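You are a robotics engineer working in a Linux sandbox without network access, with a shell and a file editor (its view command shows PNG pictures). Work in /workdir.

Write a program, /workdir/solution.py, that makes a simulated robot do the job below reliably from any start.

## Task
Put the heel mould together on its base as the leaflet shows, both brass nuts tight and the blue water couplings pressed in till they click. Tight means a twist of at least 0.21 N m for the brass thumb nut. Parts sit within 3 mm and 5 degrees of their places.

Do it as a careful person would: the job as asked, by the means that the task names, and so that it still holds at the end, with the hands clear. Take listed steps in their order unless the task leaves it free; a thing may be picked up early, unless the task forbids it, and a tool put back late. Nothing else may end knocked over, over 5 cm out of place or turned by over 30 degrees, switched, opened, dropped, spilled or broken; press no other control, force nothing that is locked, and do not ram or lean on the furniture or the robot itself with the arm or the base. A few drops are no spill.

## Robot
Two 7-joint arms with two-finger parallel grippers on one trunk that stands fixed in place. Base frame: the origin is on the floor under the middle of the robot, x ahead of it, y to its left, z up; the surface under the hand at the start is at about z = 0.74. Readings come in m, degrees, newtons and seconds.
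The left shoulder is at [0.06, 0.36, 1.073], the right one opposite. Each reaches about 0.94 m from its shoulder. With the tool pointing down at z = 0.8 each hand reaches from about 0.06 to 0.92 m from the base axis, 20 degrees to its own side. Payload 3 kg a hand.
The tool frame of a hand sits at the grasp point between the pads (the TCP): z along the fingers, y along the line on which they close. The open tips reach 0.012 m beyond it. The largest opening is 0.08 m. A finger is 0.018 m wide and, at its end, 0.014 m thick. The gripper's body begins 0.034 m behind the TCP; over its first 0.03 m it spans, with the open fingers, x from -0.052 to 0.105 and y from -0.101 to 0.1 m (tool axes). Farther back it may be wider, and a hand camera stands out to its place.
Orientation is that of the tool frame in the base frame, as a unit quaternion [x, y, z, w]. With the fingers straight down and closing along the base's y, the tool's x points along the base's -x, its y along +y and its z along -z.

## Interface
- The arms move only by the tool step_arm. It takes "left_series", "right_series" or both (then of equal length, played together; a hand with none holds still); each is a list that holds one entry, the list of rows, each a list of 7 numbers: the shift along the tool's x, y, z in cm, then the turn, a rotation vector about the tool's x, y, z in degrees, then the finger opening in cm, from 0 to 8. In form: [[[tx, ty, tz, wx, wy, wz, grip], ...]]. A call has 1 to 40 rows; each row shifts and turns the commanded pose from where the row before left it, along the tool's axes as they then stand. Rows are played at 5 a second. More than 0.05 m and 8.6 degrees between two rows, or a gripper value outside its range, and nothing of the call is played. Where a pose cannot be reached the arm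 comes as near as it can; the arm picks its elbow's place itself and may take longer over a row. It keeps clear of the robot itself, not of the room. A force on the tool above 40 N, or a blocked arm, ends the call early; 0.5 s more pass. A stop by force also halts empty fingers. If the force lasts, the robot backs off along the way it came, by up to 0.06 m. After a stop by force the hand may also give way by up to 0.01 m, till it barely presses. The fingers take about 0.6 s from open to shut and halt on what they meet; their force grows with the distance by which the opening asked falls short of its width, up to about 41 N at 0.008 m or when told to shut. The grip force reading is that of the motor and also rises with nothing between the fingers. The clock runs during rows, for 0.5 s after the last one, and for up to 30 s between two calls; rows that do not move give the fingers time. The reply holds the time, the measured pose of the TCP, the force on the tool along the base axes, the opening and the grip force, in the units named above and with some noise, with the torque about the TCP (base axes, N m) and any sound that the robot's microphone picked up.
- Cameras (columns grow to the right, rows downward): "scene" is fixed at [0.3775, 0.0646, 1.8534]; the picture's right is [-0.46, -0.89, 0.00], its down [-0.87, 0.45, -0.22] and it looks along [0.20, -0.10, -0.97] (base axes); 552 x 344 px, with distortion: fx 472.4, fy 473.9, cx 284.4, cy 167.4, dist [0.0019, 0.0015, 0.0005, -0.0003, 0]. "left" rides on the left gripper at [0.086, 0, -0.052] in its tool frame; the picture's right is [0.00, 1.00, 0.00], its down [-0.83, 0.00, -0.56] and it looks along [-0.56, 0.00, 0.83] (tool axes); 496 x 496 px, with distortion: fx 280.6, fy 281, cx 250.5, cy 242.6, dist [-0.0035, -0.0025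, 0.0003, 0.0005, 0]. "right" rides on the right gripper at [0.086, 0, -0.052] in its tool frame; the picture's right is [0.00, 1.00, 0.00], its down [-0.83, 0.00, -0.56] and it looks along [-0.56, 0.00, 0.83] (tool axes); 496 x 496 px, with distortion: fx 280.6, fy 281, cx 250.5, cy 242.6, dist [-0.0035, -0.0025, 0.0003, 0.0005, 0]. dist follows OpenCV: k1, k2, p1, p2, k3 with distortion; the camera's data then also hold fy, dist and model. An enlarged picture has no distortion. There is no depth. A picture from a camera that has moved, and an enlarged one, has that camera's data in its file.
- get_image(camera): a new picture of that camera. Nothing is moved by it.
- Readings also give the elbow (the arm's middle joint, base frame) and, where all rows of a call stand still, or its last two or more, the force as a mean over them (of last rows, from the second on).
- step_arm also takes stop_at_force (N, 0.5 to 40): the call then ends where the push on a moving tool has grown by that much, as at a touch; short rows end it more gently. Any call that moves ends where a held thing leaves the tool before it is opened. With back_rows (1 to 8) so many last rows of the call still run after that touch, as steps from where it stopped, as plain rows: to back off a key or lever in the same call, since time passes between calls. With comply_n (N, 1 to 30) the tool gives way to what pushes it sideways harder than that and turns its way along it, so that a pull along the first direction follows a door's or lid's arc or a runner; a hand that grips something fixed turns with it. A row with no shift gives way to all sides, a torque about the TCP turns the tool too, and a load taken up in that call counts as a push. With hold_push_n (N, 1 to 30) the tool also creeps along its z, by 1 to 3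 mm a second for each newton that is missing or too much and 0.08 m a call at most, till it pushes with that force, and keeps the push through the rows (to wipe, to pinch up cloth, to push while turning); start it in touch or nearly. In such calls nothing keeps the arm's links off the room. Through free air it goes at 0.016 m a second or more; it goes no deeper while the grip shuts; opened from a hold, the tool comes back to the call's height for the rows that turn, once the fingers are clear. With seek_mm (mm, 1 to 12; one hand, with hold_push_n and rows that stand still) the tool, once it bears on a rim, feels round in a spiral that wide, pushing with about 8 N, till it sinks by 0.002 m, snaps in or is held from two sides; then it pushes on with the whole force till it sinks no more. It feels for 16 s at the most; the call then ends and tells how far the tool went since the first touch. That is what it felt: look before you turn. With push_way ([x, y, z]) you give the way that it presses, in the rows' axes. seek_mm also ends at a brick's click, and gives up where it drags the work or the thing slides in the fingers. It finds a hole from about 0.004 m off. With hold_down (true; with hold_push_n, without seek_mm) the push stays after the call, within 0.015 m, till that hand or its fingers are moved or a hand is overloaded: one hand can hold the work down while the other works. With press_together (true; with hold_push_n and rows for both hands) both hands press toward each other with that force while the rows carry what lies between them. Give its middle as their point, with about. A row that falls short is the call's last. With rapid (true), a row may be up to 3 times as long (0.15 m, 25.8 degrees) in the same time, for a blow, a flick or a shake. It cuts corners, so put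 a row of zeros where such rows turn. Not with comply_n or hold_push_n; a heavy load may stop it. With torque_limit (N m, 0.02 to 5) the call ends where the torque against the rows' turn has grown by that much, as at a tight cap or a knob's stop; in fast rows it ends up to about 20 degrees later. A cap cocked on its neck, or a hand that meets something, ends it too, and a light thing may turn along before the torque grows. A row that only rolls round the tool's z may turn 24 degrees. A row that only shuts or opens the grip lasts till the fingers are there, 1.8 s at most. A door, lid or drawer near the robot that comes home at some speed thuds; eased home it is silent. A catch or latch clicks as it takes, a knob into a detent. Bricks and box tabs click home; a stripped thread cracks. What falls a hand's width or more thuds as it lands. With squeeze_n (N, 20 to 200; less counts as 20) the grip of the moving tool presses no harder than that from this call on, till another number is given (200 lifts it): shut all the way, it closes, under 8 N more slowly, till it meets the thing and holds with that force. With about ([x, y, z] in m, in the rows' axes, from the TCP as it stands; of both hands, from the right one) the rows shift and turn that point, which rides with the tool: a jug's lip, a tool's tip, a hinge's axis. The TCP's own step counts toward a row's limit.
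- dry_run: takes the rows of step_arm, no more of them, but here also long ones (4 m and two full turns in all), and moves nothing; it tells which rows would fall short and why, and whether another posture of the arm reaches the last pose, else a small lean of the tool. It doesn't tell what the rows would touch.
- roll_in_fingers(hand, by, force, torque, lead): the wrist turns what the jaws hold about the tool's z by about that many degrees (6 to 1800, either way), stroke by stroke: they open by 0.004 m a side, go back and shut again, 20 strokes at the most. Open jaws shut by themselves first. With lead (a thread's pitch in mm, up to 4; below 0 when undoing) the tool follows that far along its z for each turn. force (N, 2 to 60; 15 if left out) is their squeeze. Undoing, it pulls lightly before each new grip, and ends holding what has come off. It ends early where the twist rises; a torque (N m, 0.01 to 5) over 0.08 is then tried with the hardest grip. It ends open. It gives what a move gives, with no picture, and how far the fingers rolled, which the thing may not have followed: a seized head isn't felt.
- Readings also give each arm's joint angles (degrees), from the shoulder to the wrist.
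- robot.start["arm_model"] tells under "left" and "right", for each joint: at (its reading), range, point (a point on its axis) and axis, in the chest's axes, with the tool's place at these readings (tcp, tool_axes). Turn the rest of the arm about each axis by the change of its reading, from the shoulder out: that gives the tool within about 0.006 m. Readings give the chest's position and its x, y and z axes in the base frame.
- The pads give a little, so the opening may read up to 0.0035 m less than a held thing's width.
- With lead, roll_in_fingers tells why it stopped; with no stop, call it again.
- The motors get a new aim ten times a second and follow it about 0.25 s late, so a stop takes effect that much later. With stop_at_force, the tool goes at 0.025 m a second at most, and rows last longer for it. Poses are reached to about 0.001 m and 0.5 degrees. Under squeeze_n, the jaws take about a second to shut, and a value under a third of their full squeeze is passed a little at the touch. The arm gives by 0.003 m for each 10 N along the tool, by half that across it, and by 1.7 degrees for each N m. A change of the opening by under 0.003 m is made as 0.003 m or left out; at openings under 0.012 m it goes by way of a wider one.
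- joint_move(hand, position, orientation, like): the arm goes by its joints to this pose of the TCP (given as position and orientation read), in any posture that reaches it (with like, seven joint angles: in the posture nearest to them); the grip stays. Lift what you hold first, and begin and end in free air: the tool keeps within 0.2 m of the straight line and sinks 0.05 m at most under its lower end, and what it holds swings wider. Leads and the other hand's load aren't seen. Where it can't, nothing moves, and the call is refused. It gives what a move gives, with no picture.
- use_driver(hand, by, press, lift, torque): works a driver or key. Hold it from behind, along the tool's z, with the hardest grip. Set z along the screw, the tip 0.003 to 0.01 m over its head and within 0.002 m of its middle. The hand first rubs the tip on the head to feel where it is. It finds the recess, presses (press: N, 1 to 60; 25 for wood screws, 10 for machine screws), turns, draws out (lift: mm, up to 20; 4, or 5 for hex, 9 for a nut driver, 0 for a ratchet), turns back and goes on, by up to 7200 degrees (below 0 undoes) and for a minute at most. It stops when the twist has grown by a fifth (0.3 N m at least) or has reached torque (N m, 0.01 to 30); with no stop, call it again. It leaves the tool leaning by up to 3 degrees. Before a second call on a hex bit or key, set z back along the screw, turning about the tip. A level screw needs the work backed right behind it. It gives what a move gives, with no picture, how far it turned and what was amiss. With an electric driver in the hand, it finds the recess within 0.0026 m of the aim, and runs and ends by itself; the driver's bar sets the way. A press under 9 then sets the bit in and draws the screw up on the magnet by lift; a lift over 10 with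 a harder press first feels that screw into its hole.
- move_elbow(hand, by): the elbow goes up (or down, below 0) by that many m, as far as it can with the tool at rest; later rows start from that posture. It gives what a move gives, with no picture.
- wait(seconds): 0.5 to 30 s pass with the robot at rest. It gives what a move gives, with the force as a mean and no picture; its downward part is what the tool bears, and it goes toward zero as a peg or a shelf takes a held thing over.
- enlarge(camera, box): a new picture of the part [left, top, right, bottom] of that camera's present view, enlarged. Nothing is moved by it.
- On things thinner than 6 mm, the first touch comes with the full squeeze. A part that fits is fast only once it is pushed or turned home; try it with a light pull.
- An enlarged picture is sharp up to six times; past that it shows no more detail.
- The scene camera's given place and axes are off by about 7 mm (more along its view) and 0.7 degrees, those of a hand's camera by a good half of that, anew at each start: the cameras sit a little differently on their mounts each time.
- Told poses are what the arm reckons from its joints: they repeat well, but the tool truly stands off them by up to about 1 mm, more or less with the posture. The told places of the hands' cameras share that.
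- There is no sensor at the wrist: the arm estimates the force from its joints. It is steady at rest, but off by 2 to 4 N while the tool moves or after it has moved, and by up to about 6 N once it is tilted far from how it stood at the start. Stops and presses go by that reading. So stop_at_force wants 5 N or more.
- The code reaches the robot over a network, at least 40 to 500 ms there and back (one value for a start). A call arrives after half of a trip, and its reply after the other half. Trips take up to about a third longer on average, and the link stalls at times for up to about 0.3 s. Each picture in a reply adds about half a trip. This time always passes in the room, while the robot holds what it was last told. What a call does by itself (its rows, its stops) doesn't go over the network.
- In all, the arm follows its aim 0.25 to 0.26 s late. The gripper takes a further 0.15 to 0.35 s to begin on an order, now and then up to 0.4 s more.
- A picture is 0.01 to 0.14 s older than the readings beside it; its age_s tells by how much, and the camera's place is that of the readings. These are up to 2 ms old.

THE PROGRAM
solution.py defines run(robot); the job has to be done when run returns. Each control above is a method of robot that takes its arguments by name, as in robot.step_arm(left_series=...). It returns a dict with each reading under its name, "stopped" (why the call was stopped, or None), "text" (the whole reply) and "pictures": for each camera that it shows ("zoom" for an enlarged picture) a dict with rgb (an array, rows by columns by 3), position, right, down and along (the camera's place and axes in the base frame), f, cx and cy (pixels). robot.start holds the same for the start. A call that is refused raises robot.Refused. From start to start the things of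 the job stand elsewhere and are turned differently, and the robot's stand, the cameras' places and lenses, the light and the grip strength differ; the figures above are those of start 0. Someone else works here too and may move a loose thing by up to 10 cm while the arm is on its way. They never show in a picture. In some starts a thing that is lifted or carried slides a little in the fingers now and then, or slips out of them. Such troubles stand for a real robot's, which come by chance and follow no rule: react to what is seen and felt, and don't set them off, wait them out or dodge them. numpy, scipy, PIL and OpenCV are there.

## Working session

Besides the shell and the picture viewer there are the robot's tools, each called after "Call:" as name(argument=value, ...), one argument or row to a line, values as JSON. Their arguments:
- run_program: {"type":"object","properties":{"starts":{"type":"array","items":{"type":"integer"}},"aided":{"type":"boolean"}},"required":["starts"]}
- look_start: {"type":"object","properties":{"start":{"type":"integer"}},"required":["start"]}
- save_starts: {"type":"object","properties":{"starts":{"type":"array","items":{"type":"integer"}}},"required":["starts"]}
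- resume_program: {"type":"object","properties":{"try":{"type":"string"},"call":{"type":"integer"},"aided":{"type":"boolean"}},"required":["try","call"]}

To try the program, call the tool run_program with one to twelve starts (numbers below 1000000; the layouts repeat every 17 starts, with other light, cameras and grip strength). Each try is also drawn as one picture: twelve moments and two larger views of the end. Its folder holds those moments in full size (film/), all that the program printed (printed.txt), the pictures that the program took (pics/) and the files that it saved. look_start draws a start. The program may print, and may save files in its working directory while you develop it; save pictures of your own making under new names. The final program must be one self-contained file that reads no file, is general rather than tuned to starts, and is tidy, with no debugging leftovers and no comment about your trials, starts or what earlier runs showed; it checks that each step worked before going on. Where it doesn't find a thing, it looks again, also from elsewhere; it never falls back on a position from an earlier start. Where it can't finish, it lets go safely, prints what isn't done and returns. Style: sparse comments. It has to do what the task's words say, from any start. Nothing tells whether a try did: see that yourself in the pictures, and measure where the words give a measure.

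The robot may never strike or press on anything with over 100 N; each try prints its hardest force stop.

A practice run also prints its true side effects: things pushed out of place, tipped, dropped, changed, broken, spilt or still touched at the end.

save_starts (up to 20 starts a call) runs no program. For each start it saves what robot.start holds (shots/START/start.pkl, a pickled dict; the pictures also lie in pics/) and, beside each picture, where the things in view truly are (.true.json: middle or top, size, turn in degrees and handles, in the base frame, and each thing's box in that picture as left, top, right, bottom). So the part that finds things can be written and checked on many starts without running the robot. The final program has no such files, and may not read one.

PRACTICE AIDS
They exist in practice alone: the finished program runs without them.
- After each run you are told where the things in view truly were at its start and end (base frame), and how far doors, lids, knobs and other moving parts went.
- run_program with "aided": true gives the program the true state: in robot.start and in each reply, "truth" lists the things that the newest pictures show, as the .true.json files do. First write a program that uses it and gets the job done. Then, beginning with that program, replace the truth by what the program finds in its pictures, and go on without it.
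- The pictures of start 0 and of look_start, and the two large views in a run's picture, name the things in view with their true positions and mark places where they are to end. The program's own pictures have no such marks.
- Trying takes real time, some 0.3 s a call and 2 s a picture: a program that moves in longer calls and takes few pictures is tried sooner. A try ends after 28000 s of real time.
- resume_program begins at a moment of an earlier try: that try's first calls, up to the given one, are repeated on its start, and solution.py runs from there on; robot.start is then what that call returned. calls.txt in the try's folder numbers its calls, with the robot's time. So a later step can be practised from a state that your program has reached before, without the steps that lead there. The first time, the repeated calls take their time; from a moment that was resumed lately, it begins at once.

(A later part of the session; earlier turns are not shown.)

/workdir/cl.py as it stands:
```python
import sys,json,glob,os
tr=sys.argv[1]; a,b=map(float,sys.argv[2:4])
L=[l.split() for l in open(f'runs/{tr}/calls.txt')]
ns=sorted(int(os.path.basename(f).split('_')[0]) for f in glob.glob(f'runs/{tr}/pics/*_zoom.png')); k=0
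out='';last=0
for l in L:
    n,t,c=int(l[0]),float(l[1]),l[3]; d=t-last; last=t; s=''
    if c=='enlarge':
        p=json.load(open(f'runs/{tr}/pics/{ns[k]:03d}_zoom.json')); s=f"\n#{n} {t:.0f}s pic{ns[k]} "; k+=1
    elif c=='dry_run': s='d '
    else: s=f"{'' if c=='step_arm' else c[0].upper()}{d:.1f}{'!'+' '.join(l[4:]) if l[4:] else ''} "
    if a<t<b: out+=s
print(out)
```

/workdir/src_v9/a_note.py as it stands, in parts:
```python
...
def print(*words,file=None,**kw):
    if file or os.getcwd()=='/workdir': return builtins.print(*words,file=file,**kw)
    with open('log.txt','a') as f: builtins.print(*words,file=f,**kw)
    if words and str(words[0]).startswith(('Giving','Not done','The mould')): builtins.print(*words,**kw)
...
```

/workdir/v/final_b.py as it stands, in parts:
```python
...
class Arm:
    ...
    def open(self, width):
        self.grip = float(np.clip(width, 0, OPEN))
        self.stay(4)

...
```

View /workdir/v/a.png

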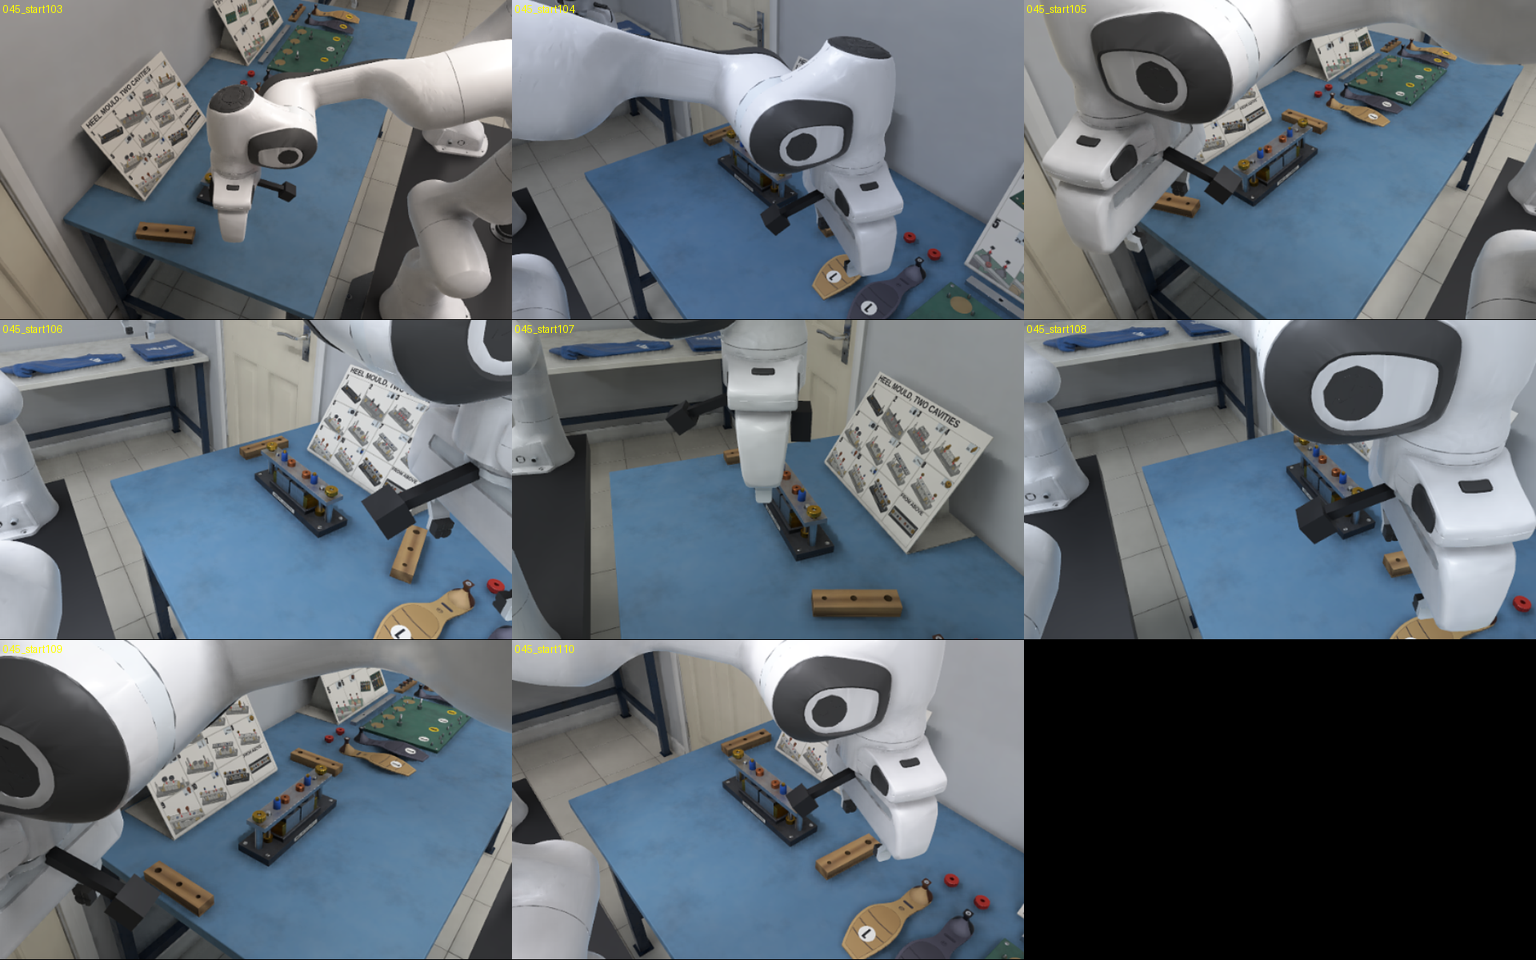

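Call:
run_program(
  starts=[111,112,113,114,115,116,117,118],
)

```text
start 111: the program ran to its end; ended at 2228 s after 981 calls; force stops 0; side effects: none; picture: runs/055_start111/film.png
truly, at the start (base frame, m): mould cover plate middle [0.76, -0.045, 0.748], turned -90.0 degrees; core pin middle [0.793, -0.224, 0.758], turned -67.0 degrees; cavity block middle [0.457, 0.13, 0.766], turned -163.0 degrees; cavity block middle [0.478, -0.173, 0.766], turned 168.0 degrees; brass locking block middle [0.694, 0.07, 0.761], turned -166.0 degrees; seat core middle [0.589, 0.182, 0.748], turned 88.0 degrees; guide pillar middle [0.815, 0.233, 0.792], turned -83.0 degrees; copper sprue bush middle [0.577, 0.098, 0.756], turned -157.0 degrees; core pin middle [0.517, 0.01, 0.758], turned -37.0 degrees; cavity block middle [0.467, -0.074, 0.766], turned 82.0 degrees; cavity block middle [0.916, -0.327, 0.766], turned 40.0 degrees; brass locking block middle [0.555, -0.092, 0.761], turned 101.0 degrees; seat core middle [0.771, -0.377, 0.748], turned 125.0 degrees; guide pillar middle [0.755, -0.298, 0.792], turned -100.0 degrees; copper sprue bush middle [0.37, -0.217, 0.756], turned -71.0 degrees; brass thumb nut middle [0.577, 0.251, 0.749], turned 118.0 degrees
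truly, at the end (base frame, m): mould cover plate middle [0.636, -0.045, 0.831], turned -90.0 degrees; core pin middle [0.635, -0.013, 0.764], turned -69.0 degrees; cavity block middle [0.635, 0.002, 0.786], turned 90.0 degrees; cavity block middle [0.635, -0.027, 0.786], turned -90.0 degrees; brass locking block middle [0.635, -0.113, 0.781], turned 90.0 degrees; seat core middle [0.635, -0.077, 0.815], turned -19.0 degrees; guide pillar middle [0.635, 0.051, 0.794], turned -116.0 degrees; copper sprue bush middle [0.636, -0.077, 0.834], turned -73.0 degrees; core pin middle [0.635, -0.077, 0.764], turned -36.0 degrees; cavity block middle [0.635, -0.063, 0.786], turned 90.0 degrees; cavity block middle [0.635, -0.092, 0.786], turned -90.0 degrees; brass locking block middle [0.635, 0.023, 0.781], turned 90.0 degrees; seat core middle [0.635, -0.013, 0.815], turned 50.0 degrees; guide pillar middle [0.635, -0.141, 0.794], turned 120.0 degrees; copper sprue bush middle [0.636, -0.013, 0.832], turned 19.0 degrees; brass thumb nut middle [0.635, 0.083, 0.845], turned 101.0 degrees
Retrying: the move is out of reach
Retrying: the cavity block is not where it was
Retrying: the locking block slipped out
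Retrying: the thumb nut slipped out
Retrying: the thumb nut slipped out
Retrying: the sprue bush slipped out
Retrying: the grip on the sprue bush failed
Retrying: the sprue bush lies otherwise than thought
Retrying: the grip on the sprue bush failed
Retrying: the sprue bush lies otherwise than thought
Retrying: the water coupling slipped out
The mould is assembled.

start 112: the program ran to its end; ended at 1748 s after 675 calls; force stops 0; side effects: none; picture: runs/055_start112/film.png
truly, at the start (base frame, m): mould cover plate middle [0.759, -0.021, 0.748], turned -91.0 degrees; core pin middle [0.608, -0.301, 0.758], turned 5.0 degrees; cavity block middle [0.532, -0.04, 0.766], turned -66.0 degrees; cavity block middle [0.379, 0.2, 0.766], turned 43.0 degrees; brass locking block middle [0.504, -0.145, 0.761], turned -166.0 degrees; seat core middle [0.463, 0.144, 0.748], turned 64.0 degrees; guide pillar middle [0.772, 0.196, 0.792], turned -107.0 degrees; copper sprue bush middle [0.54, 0.07, 0.756], turned -89.0 degrees; core pin middle [0.698, 0.036, 0.758], turned 3.0 degrees; cavity block middle [0.446, -0.197, 0.766], turned -176.0 degrees; cavity block middle [0.756, -0.215, 0.766], turned -84.0 degrees; brass locking block middle [0.381, -0.17, 0.761], turned 166.0 degrees; seat core middle [0.581, -0.373, 0.748], turned -97.0 degrees; guide pillar middle [0.777, -0.316, 0.792], turned -104.0 degrees; copper sprue bush middle [0.766, -0.38, 0.756], turned -12.0 degrees; brass thumb nut middle [0.793, 0.296, 0.749], turned 50.0 degrees
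truly, at the end (base frame, m): mould cover plate middle [0.635, -0.044, 0.831], turned -90.0 degrees; cavity block middle [0.635, -0.027, 0.786], turned -90.0 degrees; cavity block middle [0.635, 0.002, 0.786], turned 90.0 degrees; brass locking block middle [0.635, -0.113, 0.781], turned 90.0 degrees; seat core middle [0.634, -0.013, 0.815], turned 64.0 degrees; guide pillar middle [0.635, 0.051, 0.794], turned -136.0 degrees; copper sprue bush middle [0.634, -0.077, 0.832], turned -41.0 degrees; core pin middle [0.635, -0.077, 0.764], turned 3.0 degrees; cavity block middle [0.635, -0.091, 0.786], turned -90.0 degrees; cavity block middle [0.635, -0.062, 0.786], turned 90.0 degrees; brass locking block middle [0.635, 0.023, 0.781], turned 90.0 degrees; guide pillar middle [0.635, -0.141, 0.794], turned -120.0 degrees; copper sprue bush middle [0.634, -0.012, 0.832], turned -43.0 degrees; brass thumb nut middle [0.635, 0.083, 0.845], turned -74.0 degrees; water coupling middle [0.634, 0.019, 0.846], turned 44.0 degrees; brass thumb nut middle [0.635, -0.173, 0.845], turned 86.0 degrees
The mould is assembled.

start 113: the program ran to its end; ended at 2256 s after 951 calls; force stops 0; side effects: none; picture: runs/055_start113/film.png
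truly, at the start (base frame, m): mould cover plate middle [0.768, -0.049, 0.748], turned -87.0 degrees; core pin middle [0.703, -0.079, 0.758], turned 112.0 degrees; cavity block middle [0.741, 0.164, 0.766], turned 141.0 degrees; cavity block middle [0.553, 0.2, 0.766], turned -90.0 degrees; brass locking block middle [0.518, 0.101, 0.761], turned 80.0 degrees; seat core middle [0.832, 0.251, 0.748], turned 94.0 degrees; guide pillar middle [0.698, 0.274, 0.792], turned -82.0 degrees; copper sprue bush middle [0.495, 0.011, 0.756], turned -158.0 degrees; core pin middle [0.515, -0.374, 0.758], turned -63.0 degrees; cavity block middle [0.386, -0.144, 0.766], turned 2.0 degrees; cavity block middle [0.715, -0.244, 0.766], turned -9.0 degrees; brass locking block middle [0.52, -0.058, 0.761], turned -12.0 degrees; seat core middle [0.601, -0.249, 0.748], turned -160.0 degrees; guide pillar middle [0.724, -0.322, 0.792], turned -86.0 degrees; copper sprue bush middle [0.521, -0.274, 0.756], turned 65.0 degrees; brass thumb nut middle [0.411, 0.137, 0.749], turned 79.0 degrees
truly, at the end (base frame, m): mould cover plate middle [0.636, -0.045, 0.831], turned -90.0 degrees; core pin middle [0.635, -0.013, 0.764], turned 112.0 degrees; cavity block middle [0.635, -0.063, 0.786], turned 90.0 degrees; cavity block middle [0.635, -0.027, 0.786], turned -90.0 degrees; brass locking block middle [0.635, 0.023, 0.781], turned 90.0 degrees; seat core middle [0.635, -0.078, 0.815], turned 63.0 degrees; guide pillar middle [0.635, 0.051, 0.794], turned -21.0 degrees; copper sprue bush middle [0.636, -0.013, 0.832], turned 113.0 degrees; cavity block middle [0.635, 0.002, 0.786], turned 90.0 degrees; cavity block middle [0.635, -0.092, 0.786], turned -90.0 degrees; brass locking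 block middle [0.635, -0.113, 0.781], turned -90.0 degrees; seat core middle [0.635, -0.013, 0.815], turned -101.0 degrees; copper sprue bush middle [0.636, -0.078, 0.832], turned -132.0 degrees; brass thumb nut middle [0.635, -0.173, 0.845], turned -147.0 degrees; water coupling middle [0.636, -0.109, 0.846], turned -102.0 degrees; brass thumb nut middle [0.635, 0.083, 0.845], turned 136.0 degrees
Retrying: the cavity block slipped out
Retrying: the sprue bush slipped out
Retrying: the sprue bush slipped out
The mould is assembled.

start 114: the program ran to its end; ended at 787 s after 503 calls; force stops 0; side effects: none; picture: runs/055_start114/film.png
truly, at the start (base frame, m): mould cover plate middle [0.76, -0.045, 0.748], turned -90.0 degrees; core pin middle [0.766, 0.146, 0.758], turned -90.0 degrees; cavity block middle [0.541, 0.144, 0.766], turned 99.0 degrees; cavity block middle [0.658, 0.148, 0.766], turned -110.0 degrees; brass locking block middle [0.595, 0.214, 0.761], turned -179.0 degrees; seat core middle [0.411, -0.081, 0.748], turned 58.0 degrees; guide pillar middle [0.843, 0.238, 0.792], turned -81.0 degrees; copper sprue bush middle [0.583, 0.032, 0.756], turned 123.0 degrees; core pin middle [0.442, 0.084, 0.758], turned 16.0 degrees; cavity block middle [0.452, -0.336, 0.766], turned 136.0 degrees; cavity block middle [0.555, -0.244, 0.766], turned 85.0 degrees; brass locking block middle [0.884, -0.341, 0.761], turned -108.0 degrees; seat core middle [0.422, -0.226, 0.748], turned -24.0 degrees; guide pillar middle [0.716, -0.317, 0.792], turned -61.0 degrees; copper sprue bush middle [0.813, -0.435, 0.756], turned 163.0 degrees; brass thumb nut middle [0.698, -0.133, 0.749], turned 100.0 degrees
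truly, at the end (base frame, m): mould cover plate middle [0.618, 0.027, 0.777], turned -159.0 degrees; core pin middle [0.766, 0.146, 0.758], turned -90.0 degrees; cavity block middle [0.541, 0.144, 0.766], turned 99.0 degrees; cavity block middle [0.658, 0.148, 0.766], turned -110.0 degrees; brass locking block middle [0.595, 0.214, 0.761], turned -179.0 degrees; seat core middle [0.411, -0.081, 0.748], turned 58.0 degrees; guide pillar middle [0.843, 0.238, 0.792], turned -81.0 degrees; copper sprue bush middle [0.58, 0.042, 0.757], turned 118.0 degrees; core pin middle [0.442, 0.084, 0.758], turned 16.0 degrees; cavity block middle [0.452, -0.336, 0.766], turned 136.0 degrees; cavity block middle [0.555, -0.244, 0.766], turned 85.0 degrees; brass locking block middle [0.884, -0.341, 0.761], turned -108.0 degrees; seat core middle [0.422, -0.226, 0.748], turned -24.0 degrees; guide pillar middle [0.716, -0.317, 0.792], turned -61.0 degrees; copper sprue bush middle [0.813, -0.435, 0.756], turned 163.0 degrees; brass thumb nut middle [0.489, 0.001, 0.749], turned 105.0 degrees
Retrying: the cover plate slipped out
Giving up: the cover plate is not to be found
Not done: core pin at +32 mm, core pin at -32 mm, cavity block at +18 mm, cavity block at -18 mm, cavity block at +47 mm, cavity block at -47 mm, locking block at +69 mm, locking block at -69 mm, seat core at +32 mm, seat core at -32 mm, guide pillar at +96 mm, guide pillar at -96 mm, cover plate, thumb nut at +128 mm, thumb nut at -128 mm, sprue bush at +32 mm, sprue bush at -32 mm, water coupling at +64 mm, water coupling at -64 mm

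start 115: the program ran to its end; ended at 1675 s after 804 calls; force stops 0; side effects: none; picture: runs/055_start115/film.png
truly, at the start (base frame, m): mould cover plate middle [0.739, 0.106, 0.748], turned -84.0 degrees; core pin middle [0.623, 0.38, 0.758], turned 86.0 degrees; cavity block middle [0.655, 0.246, 0.766], turned -92.0 degrees; cavity block middle [0.354, 0.262, 0.766], turned 74.0 degrees; brass locking block middle [0.752, 0.286, 0.761], turned -102.0 degrees; seat core middle [0.513, 0.228, 0.748], turned 28.0 degrees; guide pillar middle [0.675, 0.306, 0.792], turned -87.0 degrees; copper sprue bush middle [0.458, 0.331, 0.756], turned 45.0 degrees; core pin middle [0.424, 0.001, 0.758], turned 162.0 degrees; cavity block middle [0.481, -0.13, 0.766], turned -124.0 degrees; cavity block middle [0.742, -0.159, 0.766], turned -162.0 degrees; brass locking block middle [0.44, -0.196, 0.761], turned 72.0 degrees; seat core middle [0.427, -0.28, 0.748], turned -73.0 degrees; guide pillar middle [0.668, -0.228, 0.792], turned -64.0 degrees; copper sprue bush middle [0.522, -0.065, 0.756], turned 122.0 degrees; brass thumb nut middle [0.542, 0.027, 0.749], turned -116.0 degrees
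truly, at the end (base frame, m): mould cover plate middle [0.635, 0.055, 0.831], turned -90.0 degrees; core pin middle [0.635, 0.088, 0.764], turned 146.0 degrees; cavity block middle [0.635, 0.073, 0.786], turned -90.0 degrees; cavity block middle [0.635, 0.102, 0.786], turned 90.0 degrees; brass locking block middle [0.635, -0.013, 0.781], turned -90.0 degrees; seat core middle [0.635, 0.088, 0.815], turned 27.0 degrees; guide pillar middle [0.635, 0.151, 0.794], turned -135.0 degrees; copper sprue bush middle [0.635, 0.087, 0.832], turned 0.0 degrees; cavity block middle [0.635, 0.008, 0.786], turned -90.0 degrees; cavity block middle [0.635, 0.037, 0.786], turned 90.0 degrees; brass locking block middle [0.635, 0.123, 0.781], turned 90.0 degrees; seat core middle [0.635, 0.022, 0.815], turned -118.0 degrees; guide pillar middle [0.635, -0.041, 0.794], turned -147.0 degrees; copper sprue bush middle [0.635, 0.022, 0.832], turned 157.0 degrees; brass thumb nut middle [0.635, -0.073, 0.845], turned 19.0 degrees; water coupling middle [0.635, 0.119, 0.846], turned 113.0 degrees
Retrying: the grip on the seat core failed
Retrying: the thumb nut slipped out
The mould is assembled.

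start 116: the program ran to its end; ended at 1568 s after 740 calls; force stops 0; side effects: none; picture: runs/055_start116/film.png
truly, at the start (base frame, m): mould cover plate middle [0.768, 0.106, 0.748], turned -92.0 degrees; core pin middle [0.55, 0.186, 0.758], turned 61.0 degrees; cavity block middle [0.338, 0.277, 0.766], turned -14.0 degrees; cavity block middle [0.676, 0.238, 0.766], turned 92.0 degrees; brass locking block middle [0.837, 0.359, 0.761], turned -12.0 degrees; seat core middle [0.591, 0.282, 0.748], turned -110.0 degrees; guide pillar middle [0.768, 0.367, 0.792], turned -90.0 degrees; copper sprue bush middle [0.539, 0.144, 0.756], turned -86.0 degrees; core pin middle [0.478, 0.001, 0.758], turned -161.0 degrees; cavity block middle [0.523, -0.104, 0.766], turned 83.0 degrees; cavity block middle [0.829, -0.28, 0.766], turned 119.0 degrees; brass locking block middle [0.554, 0.002, 0.761], turned -40.0 degrees; seat core middle [0.607, -0.153, 0.748], turned 81.0 degrees; guide pillar middle [0.732, -0.255, 0.792], turned -99.0 degrees; copper sprue bush middle [0.797, -0.148, 0.756], turned -163.0 degrees; brass thumb nut middle [0.527, 0.264, 0.749], turned -15.0 degrees
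truly, at the end (base frame, m): mould cover plate middle [0.634, 0.054, 0.831], turned -90.0 degrees; core pin middle [0.635, 0.023, 0.764], turned 91.0 degrees; cavity block middle [0.635, 0.102, 0.786], turned 90.0 degrees; cavity block middle [0.635, 0.073, 0.786], turned -90.0 degrees; brass locking block middle [0.635, -0.013, 0.781], turned 90.0 degrees; seat core middle [0.635, 0.087, 0.815], turned -20.0 degrees; guide pillar middle [0.635, 0.151, 0.794], turned -134.0 degrees; copper sprue bush middle [0.635, 0.086, 0.832], turned -146.0 degrees; core pin middle [0.635, 0.087, 0.764], turned -159.0 degrees; cavity block middle [0.635, 0.037, 0.786], turned 90.0 degrees; brass locking block middle [0.635, 0.123, 0.781], turned -90.0 degrees; copper sprue bush middle [0.635, 0.022, 0.832], turned -164.0 degrees; brass thumb nut middle [0.635, 0.183, 0.845], turned 15.0 degrees; water coupling middle [0.634, 0.118, 0.846], turned 112.0 degrees; water coupling middle [0.634, -0.01, 0.847], turned -42.0 degrees; left grey sandal sole middle [0.618, -0.487, 0.763], turned -178.0 degrees
Retrying: the cavity block slipped out
Retrying: the grip on the water coupling failed
Retrying: the cavity block slipped out
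The mould is assembled.

start 117: the program ran to its end; ended at 1590 s after 698 calls; force stops 0; side effects: none; picture: runs/055_start117/film.png
truly, at the start (base frame, m): mould cover plate middle [0.773, -0.045, 0.748], turned -93.0 degrees; core pin middle [0.709, -0.065, 0.758], turned 108.0 degrees; cavity block middle [0.484, 0.018, 0.766], turned 24.0 degrees; cavity block middle [0.683, 0.152, 0.766], turned 137.0 degrees; brass locking block middle [0.836, 0.272, 0.761], turned -37.0 degrees; seat core middle [0.487, 0.139, 0.748], turned -76.0 degrees; guide pillar middle [0.743, 0.262, 0.792], turned -80.0 degrees; copper sprue bush middle [0.576, 0.035, 0.756], turned -70.0 degrees; core pin middle [0.531, -0.22, 0.758], turned -43.0 degrees; cavity block middle [0.44, -0.348, 0.766], turned 141.0 degrees; cavity block middle [0.8, -0.375, 0.766], turned -133.0 degrees; brass locking block middle [0.896, -0.328, 0.761], turned 55.0 degrees; seat core middle [0.417, -0.218, 0.748], turned 140.0 degrees; guide pillar middle [0.687, -0.331, 0.792], turned -85.0 degrees; copper sprue bush middle [0.509, -0.292, 0.756], turned 105.0 degrees; brass thumb nut middle [0.697, 0.077, 0.749], turned 90.0 degrees
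truly, at the end (base frame, m): mould cover plate middle [0.636, -0.046, 0.831], turned -90.0 degrees; core pin middle [0.635, -0.077, 0.764], turned 106.0 degrees; cavity block middle [0.635, -0.063, 0.786], turned 90.0 degrees; cavity block middle [0.635, 0.002, 0.786], turned 90.0 degrees; brass locking block middle [0.635, 0.023, 0.781], turned -90.0 degrees; seat core middle [0.635, -0.013, 0.815], turned 74.0 degrees; guide pillar middle [0.635, 0.051, 0.794], turned 110.0 degrees; copper sprue bush middle [0.636, -0.078, 0.832], turned 169.0 degrees; cavity block middle [0.635, -0.092, 0.786], turned -90.0 degrees; cavity block middle [0.635, -0.027, 0.786], turned -90.0 degrees; brass locking block middle [0.635, -0.113, 0.781], turned 90.0 degrees; seat core middle [0.635, -0.077, 0.815], turned 170.0 degrees; guide pillar middle [0.635, -0.141, 0.794], turned 120.0 degrees; copper sprue bush middle [0.636, -0.013, 0.832], turned 122.0 degrees; brass thumb nut middle [0.635, 0.083, 0.845], turned 101.0 degrees; water coupling middle [0.635, -0.109, 0.846], turned -8.0 degrees
Retrying: the locking block lies otherwise than thought
Retrying: the water coupling lies otherwise than thought
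The mould is assembled.

start 118: the program ran to its end; ended at 1543 s after 696 calls; force stops 0; side effects: none; picture: runs/055_start118/film.png
truly, at the start (base frame, m): mould cover plate middle [0.819, 0.064, 0.748], turned -89.0 degrees; core pin middle [0.578, -0.009, 0.758], turned -102.0 degrees; cavity block middle [0.464, 0.355, 0.766], turned -110.0 degrees; cavity block middle [0.498, 0.197, 0.766], turned 75.0 degrees; brass locking block middle [0.525, 0.274, 0.761], turned 72.0 degrees; seat core middle [0.478, 0.033, 0.748], turned -170.0 degrees; guide pillar middle [0.863, 0.346, 0.792], turned -82.0 degrees; copper sprue bush middle [0.603, 0.326, 0.756], turned 154.0 degrees; core pin middle [0.536, -0.089, 0.758], turned 119.0 degrees; cavity block middle [0.559, -0.148, 0.766], turned 88.0 degrees; cavity block middle [0.843, -0.306, 0.766], turned -102.0 degrees; brass locking block middle [0.651, -0.289, 0.761], turned -118.0 degrees; seat core middle [0.431, -0.054, 0.748], turned -2.0 degrees; guide pillar middle [0.841, -0.215, 0.792], turned -85.0 degrees; copper sprue bush middle [0.505, -0.236, 0.756], turned 38.0 degrees; brass thumb nut middle [0.581, 0.158, 0.749], turned -114.0 degrees
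truly, at the end (base frame, m): mould cover plate middle [0.684, 0.056, 0.831], turned 90.0 degrees; core pin middle [0.685, 0.088, 0.764], turned -102.0 degrees; cavity block middle [0.685, 0.008, 0.786], turned -90.0 degrees; cavity block middle [0.685, 0.102, 0.786], turned 90.0 degrees; brass locking block middle [0.685, 0.123, 0.781], turned 90.0 degrees; seat core middle [0.684, 0.087, 0.815], turned -169.0 degrees; guide pillar middle [0.685, 0.151, 0.794], turned 15.0 degrees; copper sprue bush middle [0.685, 0.023, 0.832], turned 16.0 degrees; core pin middle [0.685, 0.022, 0.764], turned 14.0 degrees; cavity block middle [0.685, 0.037, 0.786], turned 90.0 degrees; cavity block middle [0.685, 0.073, 0.786], turned -90.0 degrees; seat core middle [0.684, 0.023, 0.815], turned 14.0 degrees; guide pillar middle [0.685, -0.041, 0.794], turned 56.0 degrees; copper sprue bush middle [0.685, 0.089, 0.832], turned -83.0 degrees; brass thumb nut middle [0.685, 0.183, 0.845], turned -162.0 degrees; water coupling middle [0.684, -0.008, 0.847], turned -73.0 degrees
The mould is assembled.
```

```bash
cd /workdir; python3 cl.py 055_start114 100 420 | cut -c1-110
```

```text
4.5 
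#87 102s pic103 
#88 102s pic104 d 6.5 
#91 139s pic108 d 1.9 2.9 1.7 1.7 2.2 d 3.6 
#100 154s pic119 1.8 5.0 2.3 2.1 0.9 1.8 
#107 168s pic128 d 3.7 
#110 173s pic131 d 1.4 2.8 1.6 2.9 2.7 d 2.8 
#119 188s pic142 d 4.5 
#122 193s pic145 d 2.3 
#125 198s pic149 d 4.4 
#128 203s pic152 d 4.5 
#131 208s pic156 d 1.5 2.9 1.9 1.7 2.3 d 2.8 1.0 d 3.0 
#143 226s pic169 d 4.5 M1.1 
#147 232s pic174 d 6.4 d 4.4 
#152 245s pic180 
#153 246s pic181 d 3.3 
#156 250s pic184 
#157 250s pic185 d 3.1 
#160 253s pic188 
#161 254s pic189 d 2.9 
#164 257s pic192 
#165 257s pic193 d 2.4 
#168 260s pic197 
#169 260s pic198 d 3.3 M1.2 
#173 265s pic202 
#174 266s pic203 d 2.9 
#177 269s pic206 
#178 269s pic207 d 4.5 d 4.1 
#183 279s pic213 
#184 279s pic214 d 3.3 
#187 283s pic217 
#188 283s pic218 d 3.1 
#191 287s pic221 
#192 287s pic222 d 2.9 
#195 290s pic226 
#196 291s pic227 d 2.5 
#199 294s pic230 
#200 294s pic231 d 3.3 
#203 298s pic234 
#204 298s pic235 d 2.8 
#207 301s pic238 
#208 302s pic239 d 4.1 d 4.3 
#213 317s pic245 d 5.3 
#216 323s pic248 d 2.8 
#219 327s pic252 d 5.3 
#222 332s pic255 d 3.1 
#225 336s pic258 d 4.6 
#228 341s pic261 d 2.9 
#231 345s pic265 d 6.1 
#234 351s pic268 d 4.5 
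#237 356s pic271 d 6.1 M1.3 
#241 364s pic276 d 2.7 M1.1 
#245 369s pic280 d 4.4 
#248 374s pic283 d 3.1 
#251 377s pic286 d 5.3 
#254 383s pic290 d 2.9 
#257 386s pic293 d 6.7 
#260 394s pic296 d 6.4 d 4.6 
#265 406s pic302 d 6.1 M1.1 
#269 413s pic306 d 2.9 
#272 417s pic309 d 
```

View /workdir/runs/055_start114/film.png

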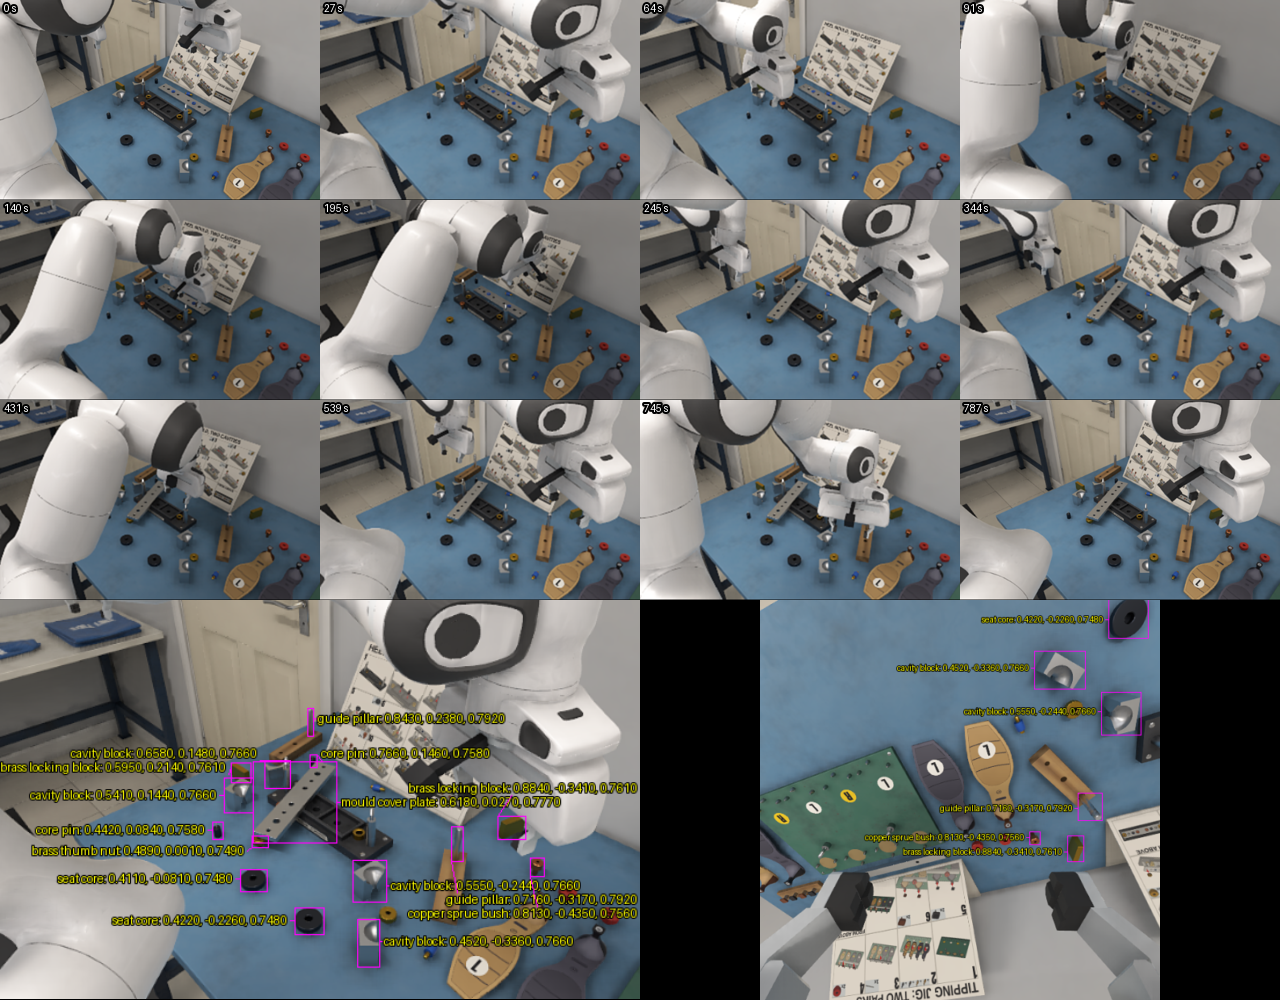

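```bash
cd /workdir; ls runs/055_start114 runs/055_start114/pics | head -80; cat runs/055_start114/printed.txt; wc -l src/*.py solution.py
```

```text
runs/055_start114:
calls.txt
film
film.png
pics
printed.txt
solution.py

runs/055_start114/pics:
000_left.json
000_left.png
000_right.json
000_right.png
000_scene.json
000_scene.png
006_zoom.json
006_zoom.png
007_zoom.json
007_zoom.png
010_zoom.json
010_zoom.png
011_zoom.json
011_zoom.png
015_zoom.json
015_zoom.png
016_zoom.json
016_zoom.png
020_zoom.json
020_zoom.png
021_zoom.json
021_zoom.png
024_zoom.json
024_zoom.png
025_zoom.json
025_zoom.png
029_zoom.json
029_zoom.png
030_zoom.json
030_zoom.png
033_zoom.json
033_zoom.png
034_zoom.json
034_zoom.png
038_zoom.json
038_zoom.png
039_zoom.json
039_zoom.png
042_zoom.json
042_zoom.png
043_zoom.json
043_zoom.png
048_zoom.json
048_zoom.png
049_zoom.json
049_zoom.png
053_zoom.json
053_zoom.png
054_zoom.json
054_zoom.png
060_zoom.json
060_zoom.png
061_zoom.json
061_zoom.png
065_zoom.json
065_zoom.png
066_zoom.json
066_zoom.png
070_zoom.json
070_zoom.png
071_zoom.json
071_zoom.png
074_zoom.json
074_zoom.png
075_zoom.json
075_zoom.png
079_zoom.json
079_zoom.png
080_zoom.json
080_zoom.png
083_zoom.json
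Retrying: the cover plate slipped out
Giving up: the cover plate is not to be found
Not done: core pin at +32 mm, core pin at -32 mm, cavity block at +18 mm, cavity block at -18 mm, cavity block at +47 mm, cavity block at -47 mm, locking block at +69 mm, locking block at -69 mm, seat core at +32 mm, seat core at -32 mm, guide pillar at +96 mm, guide pillar at -96 mm, cover plate, thumb nut at +128 mm, thumb nut at -128 mm, sprue bush at +32 mm, sprue bush at -32 mm, water coupling at +64 mm, water coupling at -64 mm
   236 src/a_geom.py
    48 src/a_note.py
   117 src/b_parts.py
   192 src/c_arm.py
   274 src/d_sight.py
   422 src/e_bench.py
   336 src/f_plan.py
   443 src/g_work.py
   260 src/h_job.py
  2239 solution.py
  4567 total
```

```bash
cd /workdir; python3 cl.py 055_start114 180 300
```

```text
2.9 2.7 d 2.8 
#119 188s pic142 d 4.5 
#122 193s pic145 d 2.3 
#125 198s pic149 d 4.4 
#128 203s pic152 d 4.5 
#131 208s pic156 d 1.5 2.9 1.9 1.7 2.3 d 2.8 1.0 d 3.0 
#143 226s pic169 d 4.5 M1.1 
#147 232s pic174 d 6.4 d 4.4 
#152 245s pic180 
#153 246s pic181 d 3.3 
#156 250s pic184 
#157 250s pic185 d 3.1 
#160 253s pic188 
#161 254s pic189 d 2.9 
#164 257s pic192 
#165 257s pic193 d 2.4 
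#168 260s pic197 
#169 260s pic198 d 3.3 M1.2 
#173 265s pic202 
#174 266s pic203 d 2.9 
#177 269s pic206 
#178 269s pic207 d 4.5 d 4.1 
#183 279s pic213 
#184 279s pic214 d 3.3 
#187 283s pic217 
#188 283s pic218 d 3.1 
#191 287s pic221 
#192 287s pic222 d 2.9 
#195 290s pic226 
#196 291s pic227 d 2.5 
#199 294s pic230 
#200 294s pic231 d 3.3 
#203 298s pic234 
#204 298s pic235 d 
```

```bash
cd /workdir; ls runs/055_start114/pics | grep png | sed -n 40,110p | tr '\n' ' '; python3 - <<'E'
from PIL import Image
import glob
fs=['156_zoom','169_zoom','174_zoom','180_zoom','181_zoom','184_zoom']
ims=[]
for f in fs:
    try:
        im=Image.open(f'runs/055_start114/pics/{f}.png').convert('RGB'); print(f,im.size); im.thumbnail((640,640)); ims.append(im)
    except Exception as e: print(f,e)
W=Image.new('RGB',(640*3,640*2))
for i,im in enumerate(ims): W.paste(im,((i%3)*640,(i//3)*640))
W.save('v/a.png')
E
```

```text
092_zoom.png 093_zoom.png 098_zoom.png 099_zoom.png 103_zoom.png 104_zoom.png 108_zoom.png 119_zoom.png 128_zoom.png 131_zoom.png 142_zoom.png 145_zoom.png 149_zoom.png 152_zoom.png 156_zoom.png 169_zoom.png 174_zoom.png 180_zoom.png 181_zoom.png 184_zoom.png 185_zoom.png 188_zoom.png 189_zoom.png 192_zoom.png 193_zoom.png 197_zoom.png 198_zoom.png 202_zoom.png 203_zoom.png 206_zoom.png 207_zoom.png 213_zoom.png 214_zoom.png 217_zoom.png 218_zoom.png 221_zoom.png 222_zoom.png 226_zoom.png 227_zoom.png 230_zoom.png 231_zoom.png 234_zoom.png 235_zoom.png 238_zoom.png 239_zoom.png 245_zoom.png 248_zoom.png 252_zoom.png 255_zoom.png 258_zoom.png 261_zoom.png 265_zoom.png 268_zoom.png 271_zoom.png 276_zoom.png 280_zoom.png 283_zoom.png 286_zoom.png 290_zoom.png 293_zoom.png 296_zoom.png 302_zoom.png 306_zoom.png 309_zoom.png 312_zoom.png 315_zoom.png 319_zoom.png 322_zoom.png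 325_zoom.png 331_zoom.png 335_zoom.png 156_zoom (496, 496)
169_zoom (496, 496)
174_zoom (496, 496)
180_zoom (496, 496)
181_zoom (496, 496)
184_zoom (496, 496)
```

View /workdir/v/a.png

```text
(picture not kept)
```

```bash
cd /workdir; sed -n 128,146p runs/055_start114/calls.txt | cut -c1-260; cmp solution.py v/final_b.py && echo same
```

```text
128 202.6 s enlarge
129 203.4 s dry_run
130 207.9 s step_arm
131 208.1 s enlarge
132 208.4 s dry_run
133 209.9 s step_arm
134 212.8 s step_arm
135 214.7 s step_arm
136 216.4 s step_arm
137 218.7 s step_arm
138 218.9 s dry_run
139 221.7 s step_arm
140 222.7 s step_arm
141 222.9 s dry_run
142 225.9 s step_arm
143 226.1 s enlarge
144 226.4 s dry_run
145 230.9 s step_arm
146 232.0 s move_elbow
same
```

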